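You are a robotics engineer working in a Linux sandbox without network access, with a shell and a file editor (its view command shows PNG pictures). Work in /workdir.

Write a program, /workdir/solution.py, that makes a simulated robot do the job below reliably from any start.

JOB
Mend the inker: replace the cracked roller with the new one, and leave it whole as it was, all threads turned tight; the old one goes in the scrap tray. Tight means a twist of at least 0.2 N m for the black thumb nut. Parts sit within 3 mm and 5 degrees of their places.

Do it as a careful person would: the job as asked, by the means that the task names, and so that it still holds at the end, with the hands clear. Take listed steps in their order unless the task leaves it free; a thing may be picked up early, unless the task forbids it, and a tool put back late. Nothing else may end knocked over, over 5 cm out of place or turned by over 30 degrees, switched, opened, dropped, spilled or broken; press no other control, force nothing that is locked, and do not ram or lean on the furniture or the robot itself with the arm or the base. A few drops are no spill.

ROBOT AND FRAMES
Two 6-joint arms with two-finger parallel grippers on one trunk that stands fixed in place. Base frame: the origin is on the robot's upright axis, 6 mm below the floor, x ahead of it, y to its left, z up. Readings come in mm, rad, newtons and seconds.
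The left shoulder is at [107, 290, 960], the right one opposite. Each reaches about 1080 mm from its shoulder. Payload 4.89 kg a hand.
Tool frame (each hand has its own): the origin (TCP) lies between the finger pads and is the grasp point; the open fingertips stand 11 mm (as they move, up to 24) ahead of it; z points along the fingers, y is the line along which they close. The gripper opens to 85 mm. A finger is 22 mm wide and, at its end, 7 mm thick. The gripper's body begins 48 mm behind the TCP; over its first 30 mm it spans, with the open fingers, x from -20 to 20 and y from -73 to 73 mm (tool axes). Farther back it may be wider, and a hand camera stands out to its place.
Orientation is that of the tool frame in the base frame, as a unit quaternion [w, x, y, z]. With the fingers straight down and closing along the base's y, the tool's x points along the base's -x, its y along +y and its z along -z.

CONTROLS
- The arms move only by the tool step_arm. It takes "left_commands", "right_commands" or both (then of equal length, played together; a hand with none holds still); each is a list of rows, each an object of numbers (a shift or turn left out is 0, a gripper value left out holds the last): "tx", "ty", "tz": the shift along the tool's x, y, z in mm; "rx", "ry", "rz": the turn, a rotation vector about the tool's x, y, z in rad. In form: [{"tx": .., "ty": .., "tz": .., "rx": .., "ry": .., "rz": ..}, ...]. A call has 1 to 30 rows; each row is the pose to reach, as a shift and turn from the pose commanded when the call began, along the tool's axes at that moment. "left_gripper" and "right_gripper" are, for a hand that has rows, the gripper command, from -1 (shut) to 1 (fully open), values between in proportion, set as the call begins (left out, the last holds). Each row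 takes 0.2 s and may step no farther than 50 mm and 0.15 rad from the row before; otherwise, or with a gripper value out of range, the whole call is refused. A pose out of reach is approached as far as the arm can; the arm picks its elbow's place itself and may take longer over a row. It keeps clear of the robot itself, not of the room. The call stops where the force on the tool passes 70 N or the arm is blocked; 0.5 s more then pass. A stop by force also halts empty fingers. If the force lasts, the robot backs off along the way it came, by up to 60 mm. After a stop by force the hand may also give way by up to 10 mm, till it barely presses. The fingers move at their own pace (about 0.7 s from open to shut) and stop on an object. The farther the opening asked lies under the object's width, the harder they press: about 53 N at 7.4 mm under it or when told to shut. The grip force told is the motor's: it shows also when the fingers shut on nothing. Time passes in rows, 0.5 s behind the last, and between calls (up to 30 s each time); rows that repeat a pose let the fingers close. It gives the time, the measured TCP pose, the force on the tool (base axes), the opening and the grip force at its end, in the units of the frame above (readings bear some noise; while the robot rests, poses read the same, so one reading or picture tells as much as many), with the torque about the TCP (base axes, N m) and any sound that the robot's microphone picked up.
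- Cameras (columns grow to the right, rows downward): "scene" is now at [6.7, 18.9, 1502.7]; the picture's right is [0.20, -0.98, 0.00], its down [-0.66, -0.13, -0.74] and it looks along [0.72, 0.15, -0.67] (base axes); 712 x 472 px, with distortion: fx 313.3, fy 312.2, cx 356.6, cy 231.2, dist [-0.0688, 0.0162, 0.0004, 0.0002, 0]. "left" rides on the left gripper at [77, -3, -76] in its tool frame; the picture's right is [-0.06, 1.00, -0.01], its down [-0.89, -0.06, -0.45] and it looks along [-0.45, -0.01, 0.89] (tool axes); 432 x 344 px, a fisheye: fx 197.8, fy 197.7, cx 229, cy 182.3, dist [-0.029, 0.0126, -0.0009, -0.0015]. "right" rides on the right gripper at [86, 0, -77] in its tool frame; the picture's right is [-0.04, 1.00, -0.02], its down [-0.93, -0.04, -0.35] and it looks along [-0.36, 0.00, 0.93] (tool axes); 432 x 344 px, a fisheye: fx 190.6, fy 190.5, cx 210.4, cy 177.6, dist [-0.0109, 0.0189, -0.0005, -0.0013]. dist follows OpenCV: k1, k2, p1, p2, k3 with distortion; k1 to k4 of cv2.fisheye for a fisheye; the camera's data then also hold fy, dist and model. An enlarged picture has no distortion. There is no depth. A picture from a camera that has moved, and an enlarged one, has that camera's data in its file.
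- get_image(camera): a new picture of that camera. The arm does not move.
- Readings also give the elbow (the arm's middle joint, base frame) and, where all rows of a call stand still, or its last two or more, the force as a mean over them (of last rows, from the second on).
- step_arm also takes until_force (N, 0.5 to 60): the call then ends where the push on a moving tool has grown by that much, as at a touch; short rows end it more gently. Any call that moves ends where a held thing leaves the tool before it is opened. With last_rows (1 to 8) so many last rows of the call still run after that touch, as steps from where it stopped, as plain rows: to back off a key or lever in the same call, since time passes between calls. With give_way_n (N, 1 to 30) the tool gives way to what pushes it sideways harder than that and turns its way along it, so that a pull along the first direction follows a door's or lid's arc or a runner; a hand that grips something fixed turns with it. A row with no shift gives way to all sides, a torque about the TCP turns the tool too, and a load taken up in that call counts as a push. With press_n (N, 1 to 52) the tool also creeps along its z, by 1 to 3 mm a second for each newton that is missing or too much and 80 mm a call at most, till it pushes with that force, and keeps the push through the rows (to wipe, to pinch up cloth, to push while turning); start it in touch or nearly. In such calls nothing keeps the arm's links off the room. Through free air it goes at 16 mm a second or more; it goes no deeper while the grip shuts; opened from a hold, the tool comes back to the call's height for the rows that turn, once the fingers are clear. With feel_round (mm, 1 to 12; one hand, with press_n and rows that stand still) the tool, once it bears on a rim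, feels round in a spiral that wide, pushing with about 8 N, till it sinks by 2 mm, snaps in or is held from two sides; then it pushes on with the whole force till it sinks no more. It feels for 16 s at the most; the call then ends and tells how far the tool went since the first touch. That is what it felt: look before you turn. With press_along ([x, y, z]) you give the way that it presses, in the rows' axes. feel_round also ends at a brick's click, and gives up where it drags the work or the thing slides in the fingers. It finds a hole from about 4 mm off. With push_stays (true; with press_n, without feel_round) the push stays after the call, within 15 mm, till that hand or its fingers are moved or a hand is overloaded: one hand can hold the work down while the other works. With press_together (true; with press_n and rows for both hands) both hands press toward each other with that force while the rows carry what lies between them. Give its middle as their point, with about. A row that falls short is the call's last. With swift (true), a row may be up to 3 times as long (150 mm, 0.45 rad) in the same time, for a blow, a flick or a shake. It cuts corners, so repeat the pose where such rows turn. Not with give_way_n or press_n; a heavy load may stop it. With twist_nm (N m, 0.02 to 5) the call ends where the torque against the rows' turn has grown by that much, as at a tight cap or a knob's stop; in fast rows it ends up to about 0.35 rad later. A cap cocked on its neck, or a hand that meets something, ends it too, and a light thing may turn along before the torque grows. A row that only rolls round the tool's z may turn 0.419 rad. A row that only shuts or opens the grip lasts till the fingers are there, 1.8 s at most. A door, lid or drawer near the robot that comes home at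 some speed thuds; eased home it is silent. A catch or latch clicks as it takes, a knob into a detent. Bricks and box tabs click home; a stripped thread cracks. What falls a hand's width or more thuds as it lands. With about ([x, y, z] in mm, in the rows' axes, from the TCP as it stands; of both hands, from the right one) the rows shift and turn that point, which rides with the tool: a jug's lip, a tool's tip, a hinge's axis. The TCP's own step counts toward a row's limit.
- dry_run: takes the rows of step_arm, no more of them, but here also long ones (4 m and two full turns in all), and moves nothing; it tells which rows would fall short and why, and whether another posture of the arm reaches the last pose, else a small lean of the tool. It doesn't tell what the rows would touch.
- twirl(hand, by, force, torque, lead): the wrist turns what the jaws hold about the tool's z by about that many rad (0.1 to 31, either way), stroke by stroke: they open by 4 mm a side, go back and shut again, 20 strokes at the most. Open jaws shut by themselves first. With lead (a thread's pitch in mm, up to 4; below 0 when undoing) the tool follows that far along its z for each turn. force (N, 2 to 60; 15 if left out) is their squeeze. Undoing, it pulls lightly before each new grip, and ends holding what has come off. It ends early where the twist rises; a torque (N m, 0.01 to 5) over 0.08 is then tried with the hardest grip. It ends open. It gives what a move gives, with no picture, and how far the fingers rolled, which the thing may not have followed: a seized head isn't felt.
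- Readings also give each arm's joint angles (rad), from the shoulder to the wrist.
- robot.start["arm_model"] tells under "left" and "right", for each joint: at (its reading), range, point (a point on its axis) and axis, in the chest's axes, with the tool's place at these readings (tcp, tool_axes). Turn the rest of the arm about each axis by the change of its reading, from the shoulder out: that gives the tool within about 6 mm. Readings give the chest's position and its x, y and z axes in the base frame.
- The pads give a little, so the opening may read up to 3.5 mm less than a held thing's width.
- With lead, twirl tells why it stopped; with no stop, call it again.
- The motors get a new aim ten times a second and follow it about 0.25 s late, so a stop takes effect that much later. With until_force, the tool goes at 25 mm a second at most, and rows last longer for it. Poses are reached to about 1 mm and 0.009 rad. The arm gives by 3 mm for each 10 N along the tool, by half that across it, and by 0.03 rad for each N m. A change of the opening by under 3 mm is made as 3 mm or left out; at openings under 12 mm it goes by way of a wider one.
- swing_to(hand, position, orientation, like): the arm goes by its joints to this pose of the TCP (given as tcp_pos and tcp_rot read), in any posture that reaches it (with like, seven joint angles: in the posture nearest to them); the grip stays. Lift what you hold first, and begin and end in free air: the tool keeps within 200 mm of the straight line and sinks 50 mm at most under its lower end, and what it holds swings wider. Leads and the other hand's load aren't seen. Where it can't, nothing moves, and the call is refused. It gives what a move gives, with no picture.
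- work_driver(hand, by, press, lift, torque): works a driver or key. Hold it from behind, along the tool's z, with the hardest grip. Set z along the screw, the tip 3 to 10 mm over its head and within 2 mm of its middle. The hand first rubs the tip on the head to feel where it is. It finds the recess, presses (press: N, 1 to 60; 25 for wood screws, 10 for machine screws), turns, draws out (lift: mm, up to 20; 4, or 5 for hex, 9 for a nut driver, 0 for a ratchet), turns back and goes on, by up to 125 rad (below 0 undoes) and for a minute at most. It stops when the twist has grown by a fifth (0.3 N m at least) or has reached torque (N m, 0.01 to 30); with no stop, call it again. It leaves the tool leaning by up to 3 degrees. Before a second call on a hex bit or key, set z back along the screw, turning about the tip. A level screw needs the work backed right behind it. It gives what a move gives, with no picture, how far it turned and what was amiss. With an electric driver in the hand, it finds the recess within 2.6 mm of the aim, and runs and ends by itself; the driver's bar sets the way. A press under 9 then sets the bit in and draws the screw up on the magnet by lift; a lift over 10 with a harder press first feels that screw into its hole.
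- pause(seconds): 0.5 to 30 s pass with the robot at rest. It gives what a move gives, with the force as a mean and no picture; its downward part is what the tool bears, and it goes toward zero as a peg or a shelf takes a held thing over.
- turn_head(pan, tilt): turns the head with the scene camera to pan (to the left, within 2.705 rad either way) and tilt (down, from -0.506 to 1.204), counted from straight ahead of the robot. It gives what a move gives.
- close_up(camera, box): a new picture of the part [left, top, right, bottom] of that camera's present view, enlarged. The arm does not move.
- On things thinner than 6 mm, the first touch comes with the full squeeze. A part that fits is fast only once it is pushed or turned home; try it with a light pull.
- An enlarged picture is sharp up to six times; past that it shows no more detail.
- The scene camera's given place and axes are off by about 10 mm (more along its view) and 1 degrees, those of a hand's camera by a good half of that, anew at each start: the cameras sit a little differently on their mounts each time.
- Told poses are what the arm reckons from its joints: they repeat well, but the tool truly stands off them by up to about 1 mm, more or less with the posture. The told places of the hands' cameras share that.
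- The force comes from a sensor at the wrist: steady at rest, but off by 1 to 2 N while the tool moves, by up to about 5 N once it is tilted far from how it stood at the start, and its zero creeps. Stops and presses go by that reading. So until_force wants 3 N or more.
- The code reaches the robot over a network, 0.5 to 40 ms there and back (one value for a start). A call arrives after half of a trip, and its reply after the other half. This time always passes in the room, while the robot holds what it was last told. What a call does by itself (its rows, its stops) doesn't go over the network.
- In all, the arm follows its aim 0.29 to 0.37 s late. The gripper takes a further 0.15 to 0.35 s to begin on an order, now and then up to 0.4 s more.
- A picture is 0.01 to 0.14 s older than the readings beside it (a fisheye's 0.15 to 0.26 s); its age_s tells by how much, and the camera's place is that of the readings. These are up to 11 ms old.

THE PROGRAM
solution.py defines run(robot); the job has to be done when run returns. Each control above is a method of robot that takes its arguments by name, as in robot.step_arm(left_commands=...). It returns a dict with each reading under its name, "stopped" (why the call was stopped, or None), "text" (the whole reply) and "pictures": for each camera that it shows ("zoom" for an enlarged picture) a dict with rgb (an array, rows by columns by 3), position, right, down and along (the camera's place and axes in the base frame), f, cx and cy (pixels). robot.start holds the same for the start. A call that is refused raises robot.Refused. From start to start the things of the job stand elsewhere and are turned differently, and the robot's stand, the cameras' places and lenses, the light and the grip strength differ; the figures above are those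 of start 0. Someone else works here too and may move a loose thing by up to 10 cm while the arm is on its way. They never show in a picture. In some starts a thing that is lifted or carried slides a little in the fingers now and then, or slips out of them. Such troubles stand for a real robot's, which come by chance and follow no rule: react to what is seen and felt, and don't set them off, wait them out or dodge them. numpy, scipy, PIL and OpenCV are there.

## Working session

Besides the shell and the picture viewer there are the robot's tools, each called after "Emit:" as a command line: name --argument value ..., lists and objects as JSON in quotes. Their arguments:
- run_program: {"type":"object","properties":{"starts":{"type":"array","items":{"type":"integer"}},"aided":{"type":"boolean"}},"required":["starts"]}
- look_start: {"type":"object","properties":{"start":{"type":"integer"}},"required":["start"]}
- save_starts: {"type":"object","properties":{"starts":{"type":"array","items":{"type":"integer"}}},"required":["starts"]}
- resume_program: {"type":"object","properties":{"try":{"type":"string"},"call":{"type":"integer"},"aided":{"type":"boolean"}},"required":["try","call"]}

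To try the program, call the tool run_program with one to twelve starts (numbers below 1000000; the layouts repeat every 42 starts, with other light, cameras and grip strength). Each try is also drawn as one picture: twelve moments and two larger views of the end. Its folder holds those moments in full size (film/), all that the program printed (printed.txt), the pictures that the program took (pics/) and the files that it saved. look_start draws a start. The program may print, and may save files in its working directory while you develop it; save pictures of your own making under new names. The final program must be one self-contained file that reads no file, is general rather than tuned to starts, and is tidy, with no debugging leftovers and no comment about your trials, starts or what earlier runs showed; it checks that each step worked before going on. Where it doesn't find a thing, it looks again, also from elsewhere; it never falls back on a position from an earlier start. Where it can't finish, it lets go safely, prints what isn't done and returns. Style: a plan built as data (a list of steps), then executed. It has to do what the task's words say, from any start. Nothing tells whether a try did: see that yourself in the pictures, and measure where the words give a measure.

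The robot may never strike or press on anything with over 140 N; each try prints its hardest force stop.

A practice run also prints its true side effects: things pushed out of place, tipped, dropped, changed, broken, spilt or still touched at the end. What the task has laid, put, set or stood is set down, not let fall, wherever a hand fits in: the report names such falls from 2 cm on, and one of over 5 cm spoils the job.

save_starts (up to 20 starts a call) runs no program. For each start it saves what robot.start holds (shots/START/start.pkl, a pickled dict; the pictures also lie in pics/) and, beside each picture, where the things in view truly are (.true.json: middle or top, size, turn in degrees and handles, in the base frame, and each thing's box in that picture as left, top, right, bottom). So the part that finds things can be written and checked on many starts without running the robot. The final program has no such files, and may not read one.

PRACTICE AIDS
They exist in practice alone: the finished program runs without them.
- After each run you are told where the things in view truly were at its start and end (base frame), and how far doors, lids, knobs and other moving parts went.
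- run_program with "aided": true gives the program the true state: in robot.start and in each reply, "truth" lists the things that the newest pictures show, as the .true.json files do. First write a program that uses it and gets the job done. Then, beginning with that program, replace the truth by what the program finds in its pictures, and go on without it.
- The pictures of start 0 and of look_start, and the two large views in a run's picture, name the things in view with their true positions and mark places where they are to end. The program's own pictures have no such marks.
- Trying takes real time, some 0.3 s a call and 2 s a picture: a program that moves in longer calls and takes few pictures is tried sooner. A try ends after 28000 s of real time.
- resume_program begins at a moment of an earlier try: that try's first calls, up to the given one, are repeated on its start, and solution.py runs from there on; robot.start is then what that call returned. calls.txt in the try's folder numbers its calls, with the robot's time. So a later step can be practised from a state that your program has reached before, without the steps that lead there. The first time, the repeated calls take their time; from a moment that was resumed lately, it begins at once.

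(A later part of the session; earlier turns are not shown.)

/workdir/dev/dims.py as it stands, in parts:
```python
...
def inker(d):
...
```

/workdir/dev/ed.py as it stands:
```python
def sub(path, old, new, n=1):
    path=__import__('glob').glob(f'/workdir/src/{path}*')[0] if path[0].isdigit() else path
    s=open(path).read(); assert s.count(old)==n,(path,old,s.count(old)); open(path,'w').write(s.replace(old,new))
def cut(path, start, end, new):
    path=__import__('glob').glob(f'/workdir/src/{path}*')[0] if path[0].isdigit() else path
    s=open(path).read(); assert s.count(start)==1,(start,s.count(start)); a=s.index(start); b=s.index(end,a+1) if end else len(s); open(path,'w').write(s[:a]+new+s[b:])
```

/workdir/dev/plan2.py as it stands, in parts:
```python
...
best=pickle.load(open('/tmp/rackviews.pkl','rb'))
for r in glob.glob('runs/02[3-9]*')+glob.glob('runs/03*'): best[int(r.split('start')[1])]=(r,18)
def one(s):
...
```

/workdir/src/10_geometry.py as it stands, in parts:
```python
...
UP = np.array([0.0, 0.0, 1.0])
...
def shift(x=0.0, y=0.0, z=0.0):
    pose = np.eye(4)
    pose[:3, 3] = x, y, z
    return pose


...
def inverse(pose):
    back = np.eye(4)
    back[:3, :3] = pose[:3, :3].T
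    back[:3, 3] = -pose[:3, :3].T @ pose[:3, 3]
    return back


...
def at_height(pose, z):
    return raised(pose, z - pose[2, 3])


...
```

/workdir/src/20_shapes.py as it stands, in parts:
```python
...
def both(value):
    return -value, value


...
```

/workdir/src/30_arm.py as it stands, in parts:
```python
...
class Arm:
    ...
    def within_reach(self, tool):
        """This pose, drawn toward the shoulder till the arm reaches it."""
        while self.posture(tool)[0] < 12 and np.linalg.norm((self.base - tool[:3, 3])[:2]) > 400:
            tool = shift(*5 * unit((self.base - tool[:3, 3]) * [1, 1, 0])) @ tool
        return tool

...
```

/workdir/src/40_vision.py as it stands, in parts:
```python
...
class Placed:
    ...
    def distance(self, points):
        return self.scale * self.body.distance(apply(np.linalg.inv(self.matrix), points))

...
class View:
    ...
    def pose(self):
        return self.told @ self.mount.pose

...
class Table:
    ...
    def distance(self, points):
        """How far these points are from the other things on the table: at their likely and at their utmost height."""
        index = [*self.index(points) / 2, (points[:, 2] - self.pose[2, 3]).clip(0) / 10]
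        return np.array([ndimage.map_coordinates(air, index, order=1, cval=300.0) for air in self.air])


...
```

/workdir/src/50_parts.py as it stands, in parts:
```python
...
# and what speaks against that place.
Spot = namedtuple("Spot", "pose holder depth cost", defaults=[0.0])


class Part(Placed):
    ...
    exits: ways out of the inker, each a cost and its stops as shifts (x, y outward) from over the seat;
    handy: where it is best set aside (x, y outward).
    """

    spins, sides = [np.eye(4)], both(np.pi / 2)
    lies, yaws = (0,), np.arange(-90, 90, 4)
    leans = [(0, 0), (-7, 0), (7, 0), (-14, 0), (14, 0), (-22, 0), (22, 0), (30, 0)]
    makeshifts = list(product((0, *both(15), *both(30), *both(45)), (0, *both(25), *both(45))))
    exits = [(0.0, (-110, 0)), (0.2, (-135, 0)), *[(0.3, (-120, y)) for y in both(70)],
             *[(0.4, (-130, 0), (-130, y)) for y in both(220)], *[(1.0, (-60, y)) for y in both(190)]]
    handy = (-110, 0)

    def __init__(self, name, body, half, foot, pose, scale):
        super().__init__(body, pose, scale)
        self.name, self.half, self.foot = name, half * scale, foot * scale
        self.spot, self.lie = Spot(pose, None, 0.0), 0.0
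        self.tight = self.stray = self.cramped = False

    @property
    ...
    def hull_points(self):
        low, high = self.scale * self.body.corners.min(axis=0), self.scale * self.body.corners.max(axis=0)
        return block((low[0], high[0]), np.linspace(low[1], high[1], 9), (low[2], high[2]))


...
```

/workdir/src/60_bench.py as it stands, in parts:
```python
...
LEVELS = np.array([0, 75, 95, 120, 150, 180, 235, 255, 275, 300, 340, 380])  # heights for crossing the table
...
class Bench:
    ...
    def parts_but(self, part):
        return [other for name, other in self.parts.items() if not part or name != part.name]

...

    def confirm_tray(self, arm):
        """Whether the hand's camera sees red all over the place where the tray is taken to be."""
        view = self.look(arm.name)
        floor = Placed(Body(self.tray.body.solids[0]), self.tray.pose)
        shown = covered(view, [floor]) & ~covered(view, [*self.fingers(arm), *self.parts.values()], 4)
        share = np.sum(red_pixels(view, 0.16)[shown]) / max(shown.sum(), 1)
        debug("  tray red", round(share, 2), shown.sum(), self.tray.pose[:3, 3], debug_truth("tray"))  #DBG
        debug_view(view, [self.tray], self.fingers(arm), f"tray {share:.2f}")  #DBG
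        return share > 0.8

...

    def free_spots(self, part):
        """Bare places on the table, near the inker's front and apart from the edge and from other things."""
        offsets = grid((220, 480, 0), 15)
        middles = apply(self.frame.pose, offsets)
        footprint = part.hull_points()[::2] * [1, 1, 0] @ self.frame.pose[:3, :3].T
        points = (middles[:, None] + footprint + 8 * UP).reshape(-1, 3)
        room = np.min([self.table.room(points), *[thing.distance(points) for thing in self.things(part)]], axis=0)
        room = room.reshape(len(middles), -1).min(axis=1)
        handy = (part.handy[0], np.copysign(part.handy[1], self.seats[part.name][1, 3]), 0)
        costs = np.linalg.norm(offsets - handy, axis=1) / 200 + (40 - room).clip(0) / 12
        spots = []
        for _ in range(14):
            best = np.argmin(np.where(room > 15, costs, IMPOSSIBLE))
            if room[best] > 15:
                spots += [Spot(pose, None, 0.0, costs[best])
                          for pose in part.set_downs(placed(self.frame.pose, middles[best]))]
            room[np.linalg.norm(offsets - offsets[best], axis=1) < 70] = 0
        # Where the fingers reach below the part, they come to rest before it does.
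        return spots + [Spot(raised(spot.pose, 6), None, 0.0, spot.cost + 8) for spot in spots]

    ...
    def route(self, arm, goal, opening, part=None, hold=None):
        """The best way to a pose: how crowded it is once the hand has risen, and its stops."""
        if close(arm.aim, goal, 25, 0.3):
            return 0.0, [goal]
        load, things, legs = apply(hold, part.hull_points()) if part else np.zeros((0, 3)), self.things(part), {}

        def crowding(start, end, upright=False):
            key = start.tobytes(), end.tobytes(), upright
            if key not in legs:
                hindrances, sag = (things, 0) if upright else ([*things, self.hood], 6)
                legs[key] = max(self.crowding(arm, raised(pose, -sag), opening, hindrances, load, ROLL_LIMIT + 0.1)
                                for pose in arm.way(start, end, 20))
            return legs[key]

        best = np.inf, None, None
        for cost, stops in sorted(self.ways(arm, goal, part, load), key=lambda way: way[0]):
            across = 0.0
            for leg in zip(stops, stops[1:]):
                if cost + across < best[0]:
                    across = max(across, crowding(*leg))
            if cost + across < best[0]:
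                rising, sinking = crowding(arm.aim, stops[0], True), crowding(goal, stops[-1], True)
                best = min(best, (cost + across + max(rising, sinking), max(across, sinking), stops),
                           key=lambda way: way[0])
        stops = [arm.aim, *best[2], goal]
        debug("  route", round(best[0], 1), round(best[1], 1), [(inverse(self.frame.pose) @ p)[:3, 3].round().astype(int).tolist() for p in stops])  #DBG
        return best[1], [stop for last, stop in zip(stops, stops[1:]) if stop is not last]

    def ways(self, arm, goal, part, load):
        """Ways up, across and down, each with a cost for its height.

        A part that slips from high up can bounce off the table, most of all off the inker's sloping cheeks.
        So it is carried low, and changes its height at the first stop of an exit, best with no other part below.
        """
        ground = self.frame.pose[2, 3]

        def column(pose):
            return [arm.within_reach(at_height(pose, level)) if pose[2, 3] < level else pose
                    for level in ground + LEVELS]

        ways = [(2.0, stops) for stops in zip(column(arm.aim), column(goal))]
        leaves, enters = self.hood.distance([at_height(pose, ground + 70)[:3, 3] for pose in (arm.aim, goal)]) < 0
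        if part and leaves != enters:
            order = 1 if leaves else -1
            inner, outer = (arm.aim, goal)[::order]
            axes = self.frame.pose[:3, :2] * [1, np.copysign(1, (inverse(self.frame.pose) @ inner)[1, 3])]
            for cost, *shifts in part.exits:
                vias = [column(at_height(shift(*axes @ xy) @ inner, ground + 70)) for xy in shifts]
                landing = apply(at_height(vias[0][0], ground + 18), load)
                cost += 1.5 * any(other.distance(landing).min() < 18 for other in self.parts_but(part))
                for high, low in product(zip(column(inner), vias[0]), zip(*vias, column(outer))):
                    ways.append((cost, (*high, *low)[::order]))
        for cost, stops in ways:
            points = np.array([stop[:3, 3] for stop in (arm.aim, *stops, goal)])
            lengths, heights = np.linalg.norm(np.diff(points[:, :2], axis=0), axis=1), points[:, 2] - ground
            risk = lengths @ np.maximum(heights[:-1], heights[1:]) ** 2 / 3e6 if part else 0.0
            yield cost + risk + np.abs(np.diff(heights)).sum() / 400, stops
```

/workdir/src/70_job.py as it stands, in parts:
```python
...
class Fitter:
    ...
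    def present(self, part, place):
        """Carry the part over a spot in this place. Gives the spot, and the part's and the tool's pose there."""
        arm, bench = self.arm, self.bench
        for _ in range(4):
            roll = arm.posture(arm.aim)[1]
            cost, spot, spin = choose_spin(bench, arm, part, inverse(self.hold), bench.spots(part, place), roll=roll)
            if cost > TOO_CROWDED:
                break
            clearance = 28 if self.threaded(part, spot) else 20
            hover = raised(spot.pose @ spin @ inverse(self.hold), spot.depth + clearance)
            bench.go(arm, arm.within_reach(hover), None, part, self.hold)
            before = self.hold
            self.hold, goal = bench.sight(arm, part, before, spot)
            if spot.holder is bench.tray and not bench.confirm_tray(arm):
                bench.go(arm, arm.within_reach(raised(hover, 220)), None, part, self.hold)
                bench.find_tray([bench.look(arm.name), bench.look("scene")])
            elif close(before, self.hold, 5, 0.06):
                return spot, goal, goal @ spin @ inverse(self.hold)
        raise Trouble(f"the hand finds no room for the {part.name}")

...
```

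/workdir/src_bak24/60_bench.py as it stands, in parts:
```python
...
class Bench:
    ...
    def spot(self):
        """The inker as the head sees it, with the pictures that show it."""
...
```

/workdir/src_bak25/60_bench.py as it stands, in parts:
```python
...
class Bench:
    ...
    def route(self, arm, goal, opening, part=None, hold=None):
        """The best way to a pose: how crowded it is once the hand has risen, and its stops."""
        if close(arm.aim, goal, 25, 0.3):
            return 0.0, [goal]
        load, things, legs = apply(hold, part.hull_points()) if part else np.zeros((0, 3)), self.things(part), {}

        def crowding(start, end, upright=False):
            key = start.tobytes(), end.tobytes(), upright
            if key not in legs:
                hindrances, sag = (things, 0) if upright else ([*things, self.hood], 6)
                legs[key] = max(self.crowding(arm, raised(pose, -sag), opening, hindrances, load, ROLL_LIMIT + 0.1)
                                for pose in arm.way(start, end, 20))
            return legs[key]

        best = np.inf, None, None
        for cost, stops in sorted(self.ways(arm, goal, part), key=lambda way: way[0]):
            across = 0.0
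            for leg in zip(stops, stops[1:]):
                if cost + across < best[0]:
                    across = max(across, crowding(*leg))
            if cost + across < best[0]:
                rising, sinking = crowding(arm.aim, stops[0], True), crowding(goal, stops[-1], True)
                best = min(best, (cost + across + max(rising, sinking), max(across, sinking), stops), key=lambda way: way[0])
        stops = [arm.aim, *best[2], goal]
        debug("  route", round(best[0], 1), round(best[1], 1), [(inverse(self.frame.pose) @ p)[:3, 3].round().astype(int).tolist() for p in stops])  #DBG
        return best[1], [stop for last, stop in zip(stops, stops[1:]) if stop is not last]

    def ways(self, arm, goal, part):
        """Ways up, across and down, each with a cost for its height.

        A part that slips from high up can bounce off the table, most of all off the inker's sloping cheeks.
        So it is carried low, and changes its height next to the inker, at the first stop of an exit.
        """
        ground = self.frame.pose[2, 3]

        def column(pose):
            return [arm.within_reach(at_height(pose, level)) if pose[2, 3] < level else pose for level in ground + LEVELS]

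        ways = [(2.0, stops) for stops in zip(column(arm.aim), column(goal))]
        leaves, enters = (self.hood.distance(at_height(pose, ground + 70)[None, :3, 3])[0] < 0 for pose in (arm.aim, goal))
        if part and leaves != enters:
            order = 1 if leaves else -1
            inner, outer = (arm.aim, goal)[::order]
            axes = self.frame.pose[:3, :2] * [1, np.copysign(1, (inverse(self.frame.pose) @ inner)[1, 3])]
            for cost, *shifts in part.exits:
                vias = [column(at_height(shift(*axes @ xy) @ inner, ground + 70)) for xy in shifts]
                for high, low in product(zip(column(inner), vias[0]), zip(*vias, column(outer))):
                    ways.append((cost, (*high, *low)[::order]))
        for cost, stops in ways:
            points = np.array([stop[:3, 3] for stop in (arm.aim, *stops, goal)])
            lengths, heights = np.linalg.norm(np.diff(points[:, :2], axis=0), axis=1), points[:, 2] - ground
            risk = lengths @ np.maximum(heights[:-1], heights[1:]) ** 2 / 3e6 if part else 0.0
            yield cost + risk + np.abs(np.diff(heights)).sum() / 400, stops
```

View /tmp/a.png

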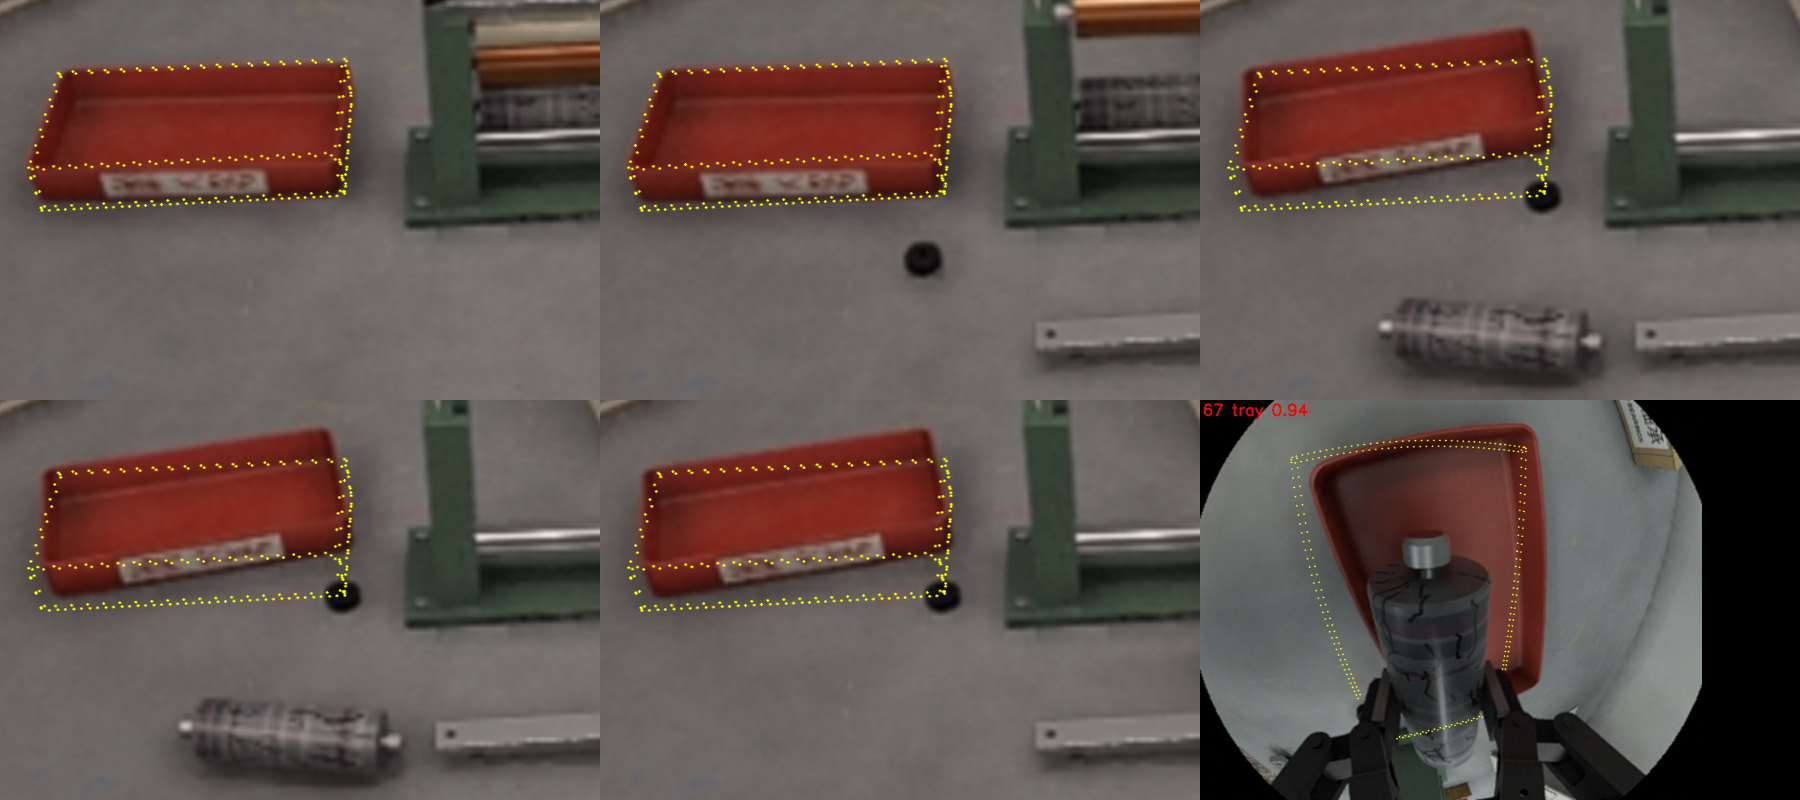

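```bash
cd /workdir && cat > /tmp/e.py <<'E'
import sys; sys.path.insert(0,'dev')
from ed import *
cut('60','    def ways(self',None,'''    def ways(self, arm, goal, part):
        """Ways up, across and down, each with a cost for its height and for what lies below.

        A part that falls from high up can bounce off the table, most of all off the inker's sloping cheeks.
        So it is carried low, and changes its height next to the inker, at the first stop of an exit.
        """
        ground = self.frame.pose[2, 3]

        def column(pose):
            return [arm.within_reach(at_height(pose, level)) if pose[2, 3] < level else pose
                    for level in ground + LEVELS]

        cost = 2.0 + self.exposure(part, [arm.aim, goal])
        ways = [(cost, stops) for stops in zip(column(arm.aim), column(goal))]
        leaves, enters = self.hood.distance([at_height(pose, ground + 70)[:3, 3] for pose in (arm.aim, goal)]) < 0
        if part and leaves != enters:
            order = 1 if leaves else -1
            inner, outer = (arm.aim, goal)[::order]
            axes = self.frame.pose[:3, :2] * [1, np.copysign(1, (inverse(self.frame.pose) @ inner)[1, 3])]
            for cost, *shifts in part.exits:
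                vias = [at_height(shift(*axes @ xy) @ inner, ground + 70) for xy in shifts]
                cost += self.exposure(part, [vias[0], *vias, outer])
                for high, low in product(zip(column(inner), column(vias[0])), zip(*map(column, [*vias, outer]))):
                    ways.append((cost, (*high, *low)[::order]))
        for cost, stops in ways:
            points = np.array([stop[:3, 3] for stop in (arm.aim, *stops, goal)])
            lengths, heights = np.linalg.norm(np.diff(points[:, :2], axis=0), axis=1), points[:, 2] - ground
            risk = lengths @ np.maximum(heights[:-1], heights[1:]) ** 2 / 3e6 if part else 0.0
            yield cost + risk + np.abs(np.diff(heights)).sum() / 400, stops

    def exposure(self, part, stops):
        """What speaks against carrying the part by these stops: the loose parts over which it would hang."""
        loose = [other for other in self.parts_but(part) if not other.spot.holder]
        if not part or not loose:
            return 0.0
        points = [at_height(stop, self.frame.pose[2, 3] + 12)[:3, 3] for stop in stops]
        shadows = np.linspace(points[:-1], points[1:], 8).reshape(-1, 1, 3) + self.footprint(part)
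        return min(0.25 * sum(any(other.distance(shadow).min() < 12 for other in loose) for shadow in shadows), 2.5)
''')
sub('60','self.ways(arm, goal, part, load)','self.ways(arm, goal, part)')
sub('60','''        footprint = part.hull_points()[::2] * [1, 1, 0] @ self.frame.pose[:3, :3].T
        points = (middles[:, None] + footprint + 8 * UP)''','''        points = (middles[:, None] + self.footprint(part) + 8 * UP)''')
sub('60','''    def free_spots(self, part):''','''    def footprint(self, part):
        """Offsets to the part's outline when it lies level and square to the inker."""
        return part.hull_points()[::2] * [1, 1, 0] @ self.frame.pose[:3, :3].T

    def free_spots(self, part):''')
sub('60','''        costs = np.linalg.norm(offsets - handy, axis=1) / 200 + (40 - room).clip(0) / 12
''','''        in_lane = np.abs(offsets[:, 0] - LANE) < 45
        costs = np.linalg.norm(offsets - handy, axis=1) / 200 + (36 - room).clip(0) / 14 + 1.0 * in_lane
''')
sub('50','''exits = [(0.0, (-110, 0)), (0.2, (-135, 0)), *[(0.3, (-120, y)) for y in both(70)],
             *[(0.4, (-130, 0), (-130, y)) for y in both(220)], *[(1.0, (-60, y)) for y in both(190)]]
''','''exits = [(0.0, (-110, 0)), (0.2, (LANE, 0)), *[(0.3, (-120, y)) for y in both(70)],
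             *[(0.4, (LANE, 0), (LANE, y)) for y in (*both(220), *both(300))], *[(1.0, (-60, y)) for y in both(190)]]
''')
sub('50','''defaults=[0.0])
''','''defaults=[0.0])
LANE = -132.0  # where parts are carried along the inker's front
''')
sub('60','''    def confirm_tray(self, arm):
        """Whether the hand's camera sees red all over the place where the tray is taken to be."""''','''    def confirm_tray(self, arm, needed):
        """Whether the hand's camera sees red on this share of the place where the tray is taken to be."""''')
sub('60','return share > 0.8','return share > needed')
sub('70','''        for _ in range(4):
            roll''','''        for share in (0.97, 0.9, 0.8, 0.8):
            roll''')
sub('70','confirm_tray(arm)','confirm_tray(arm, share)')
E
python3 /tmp/e.py; sed -i "s/'runs\/02\[3-9\]\*'/'runs\/02[346-9]*'/" dev/plan2.py; time V=1 OMP_NUM_THREADS=1 python3 dev/plan2.py 76 30 121 100| cut -c1-170
```

```text
76 
left nut 3.2s [[0,97,246],[0,97,255],[-110,97,255],[-110,97,70],[-180,90,46]] l2 
right nut 3.6s [[0,-97,246],[0,-97,255],[0,-217,255],[0,-217,120],[-180,-135,120],[-180,-135,46]] r2 
bridge 1.4s [[0,0,239],[0,0,275],[-110,0,275],[-110,0,235],[-120,0,235],[-120,0,50]] r2 
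cream roller 1.5s [[0,0,214],[0,0,255],[-110,0,255],[-110,0,75],[-173,-300,78]] r0 
copper roller 2.8s [[0,1,214],[0,1,255],[-132,1,255],[-132,1,95],[-91,-299,95],[-91,-299,78]] r1 
cracked roller 7.3s [[-7,0,213],[-7,0,275],[-67,190,275],[-67,190,255],[52,307,255],[52,307,95]] R9: l2 
new roller 5.4s [[-7,-300,78],[-7,-300,120],[-139,-220,120],[-139,0,120],[-139,0,275],[-7,0,275],[-7,0,215]] R5: r2 
copper roller 4.5s [[-91,-299,76],[-91,-299,95],[-132,1,95],[-132,1,255],[0,1,255],[0,1,216]] r0 
cream roller 1.7s [[-173,-300,76],[-173,-300,95],[-110,0,95],[-110,0,255],[0,0,255],[0,0,216]] r0 
bridge 0.9s [[-120,0,62],[-120,0,235],[-110,0,235],[-110,0,275],[0,0,275],[0,0,241]] r0 
left nut 1.3s [[-180,90,58],[-110,97,70],[-110,97,255],[0,97,255],[0,97,248]] l1 
right nut 0.8s [[-180,-135,58],[-180,-135,95],[0,-217,95],[0,-217,255],[0,-97,255],[0,-97,248]] r1
30 
left nut 2.3s [[0,92,237],[0,92,255],[0,212,255],[0,212,95],[-180,165,95],[-180,165,46]] l1 
right nut 3.4s [[0,-92,237],[0,-92,255],[0,-212,255],[0,-212,95],[-180,-135,95],[-180,-135,46]] r2 
bridge 0.8s [[0,0,229],[0,0,255],[-110,0,255],[-110,0,70],[-180,15,50]] r0 
cream roller 1.2s [[0,0,205],[0,0,255],[-110,0,255],[-110,0,75],[-167,-300,76]] r0 
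copper roller 1.9s [[-1,1,205],[-1,1,255],[-133,1,255],[-133,1,95],[-89,-299,95],[-89,-299,76]] r1 
cracked roller 5.9s [[-6,0,205],[-6,0,275],[-138,0,275],[-138,0,95],[-138,220,95],[24,309,95],[24,309,94]] l2 
new roller 5.5s [[-9,-299,76],[-9,-299,120],[-138,-220,120],[-138,0,120],[-138,0,275],[-6,0,275],[-6,0,207]] R5: r2 
copper roller 3.3s [[-89,-299,74],[-89,-299,95],[-133,1,95],[-133,1,255],[-1,1,255],[-1,1,207]] r1 
cream roller 2.5s [[-167,-300,74],[-167,-300,75],[-110,0,75],[-110,0,255],[0,0,255],[0,0,207]] r0 
bridge 1.0s [[-180,15,62],[-110,0,70],[-110,0,255],[0,0,255],[0,0,231]] r0 
left nut 1.5s [[-180,165,58],[-180,165,95],[0,212,95],[0,212,255],[0,92,255],[0,92,239]] l1 
right nut 0.7s [[-180,-135,58],[-180,-135,95],[0,-212,95],[0,-212,255],[0,-92,255],[0,-92,239]] r1
121 
left nut 2.0s [[0,88,228],[0,88,235],[-4,145,235],[-4,145,235],[-75,180,235],[-75,180,46]] r2 
right nut 2.6s [[0,-88,228],[0,-88,235],[0,-208,235],[0,-208,95],[-180,-135,95],[-180,-135,46]] r2 
bridge 0.8s [[0,0,220],[0,0,255],[-110,0,255],[-110,0,70],[-180,15,49]] r0 
cream roller 0.9s [[0,0,197],[0,0,235],[-110,0,235],[-110,0,75],[-162,-300,75],[-162,-300,74]] r0 
copper roller 1.0s [[-1,0,196],[-1,0,235],[-111,0,235],[-111,0,95],[-89,-300,95],[-89,-300,73]] r1 
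cracked roller 6.8s [[-8,2,198],[-8,2,255],[-140,2,255],[-140,2,75],[-140,302,75],[43,288,95]] l5 
new roller 3.0s [[-14,-297,76],[-14,-297,120],[-128,-67,120],[-128,-67,255],[-8,3,255],[-8,3,200]] r4 
copper roller 2.5s [[-89,-300,71],[-89,-300,95],[-111,0,95],[-111,0,235],[-1,0,235],[-1,0,198]] r1 
cream roller 1.5s [[-162,-300,72],[-162,-300,75],[-110,0,75],[-110,0,235],[0,0,235],[0,0,199]] r0 
bridge 1.0s [[-180,15,61],[-110,0,70],[-110,0,255],[0,0,255],[0,0,222]] r0 
left nut 1.6s [[-75,180,58],[-75,180,235],[-4,145,235],[-4,145,235],[0,88,235],[0,88,230]] r2 
right nut 1.6s [[-180,-135,58],[-180,-135,95],[0,-208,95],[0,-208,235],[0,-88,235],[0,-88,230]] r1
100 
left nut 1.5s [[0,85,222],[0,85,235],[0,180,235],[0,180,95],[-60,180,95],[-60,180,46]] l1 
right nut 2.4s [[0,-85,222],[0,-85,235],[0,-205,235],[0,-205,95],[-180,-150,95],[-180,-150,46]] r1 
bridge 0.5s [[0,0,214],[0,0,235],[-110,0,235],[-110,0,70],[-180,0,48]] l0 
cream roller 1.1s [[0,0,191],[0,0,235],[-110,0,235],[-110,0,75],[-159,-300,75],[-159,-300,72]] l0 
copper roller 2.7s [[-1,1,192],[-1,1,235],[-111,1,235],[-111,1,95],[-87,-299,95],[-87,-299,73]] l1 
cracked roller 4.4s [[-7,0,191],[-7,0,255],[-139,0,255],[-139,0,95],[-139,220,95],[47,319,95],[47,319,93]] l2 
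new roller 2.8s [[-10,-297,74],[-10,-297,120],[-129,-67,120],[-129,-67,255],[-9,3,255],[-9,3,195]] r5 
copper roller 2.9s [[-87,-299,71],[-87,-299,95],[-111,1,95],[-111,1,235],[-1,1,235],[-1,1,194]] l1 
cream roller 2.1s [[-159,-300,70],[-159,-300,75],[-110,0,75],[-110,0,235],[0,0,235],[0,0,193]] l0 
bridge 0.6s [[-180,0,60],[-110,0,70],[-110,0,235],[0,0,235],[0,0,216]] l0 
left nut 1.0s [[-60,180,58],[-60,180,95],[0,180,95],[0,180,235],[0,85,235],[0,85,224]] l1 
right nut 1.8s [[-180,-150,58],[-180,-150,95],[0,-205,95],[0,-205,235],[0,-85,235],[0,-85,224]] r1
real	0m53.648s
user	1m38.452s
sys	0m2.733s
```

```bash
cd /workdir && cat dev/build.sh && wc -l src/*.py && awk 'length>120 && !/#DBG$/' src/*.py | head && ls
```

```text
#!/bin/bash
# dev/build.sh [final | extra files...]
cd /workdir
if [ "$1" = final ]; then cat src/*.py | grep -v '#DBG$' > solution.py; else cat src/*.py dev/dbg.py "$@" > solution.py; fi
python3 -m pyflakes solution.py 2>/dev/null; python3 -c "import ast;ast.parse(open('solution.py').read())"; wc -l solution.py
     8 src/00_head.py
   103 src/10_geometry.py
   153 src/20_shapes.py
   140 src/30_arm.py
   427 src/40_vision.py
   184 src/50_parts.py
   624 src/60_bench.py
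   458 src/70_job.py
  2097 total
dev
pics
runs
shots
solution.py
src
src_bak13
src_bak19
src_bak23
src_bak24
src_bak25
start0
tab.py
```

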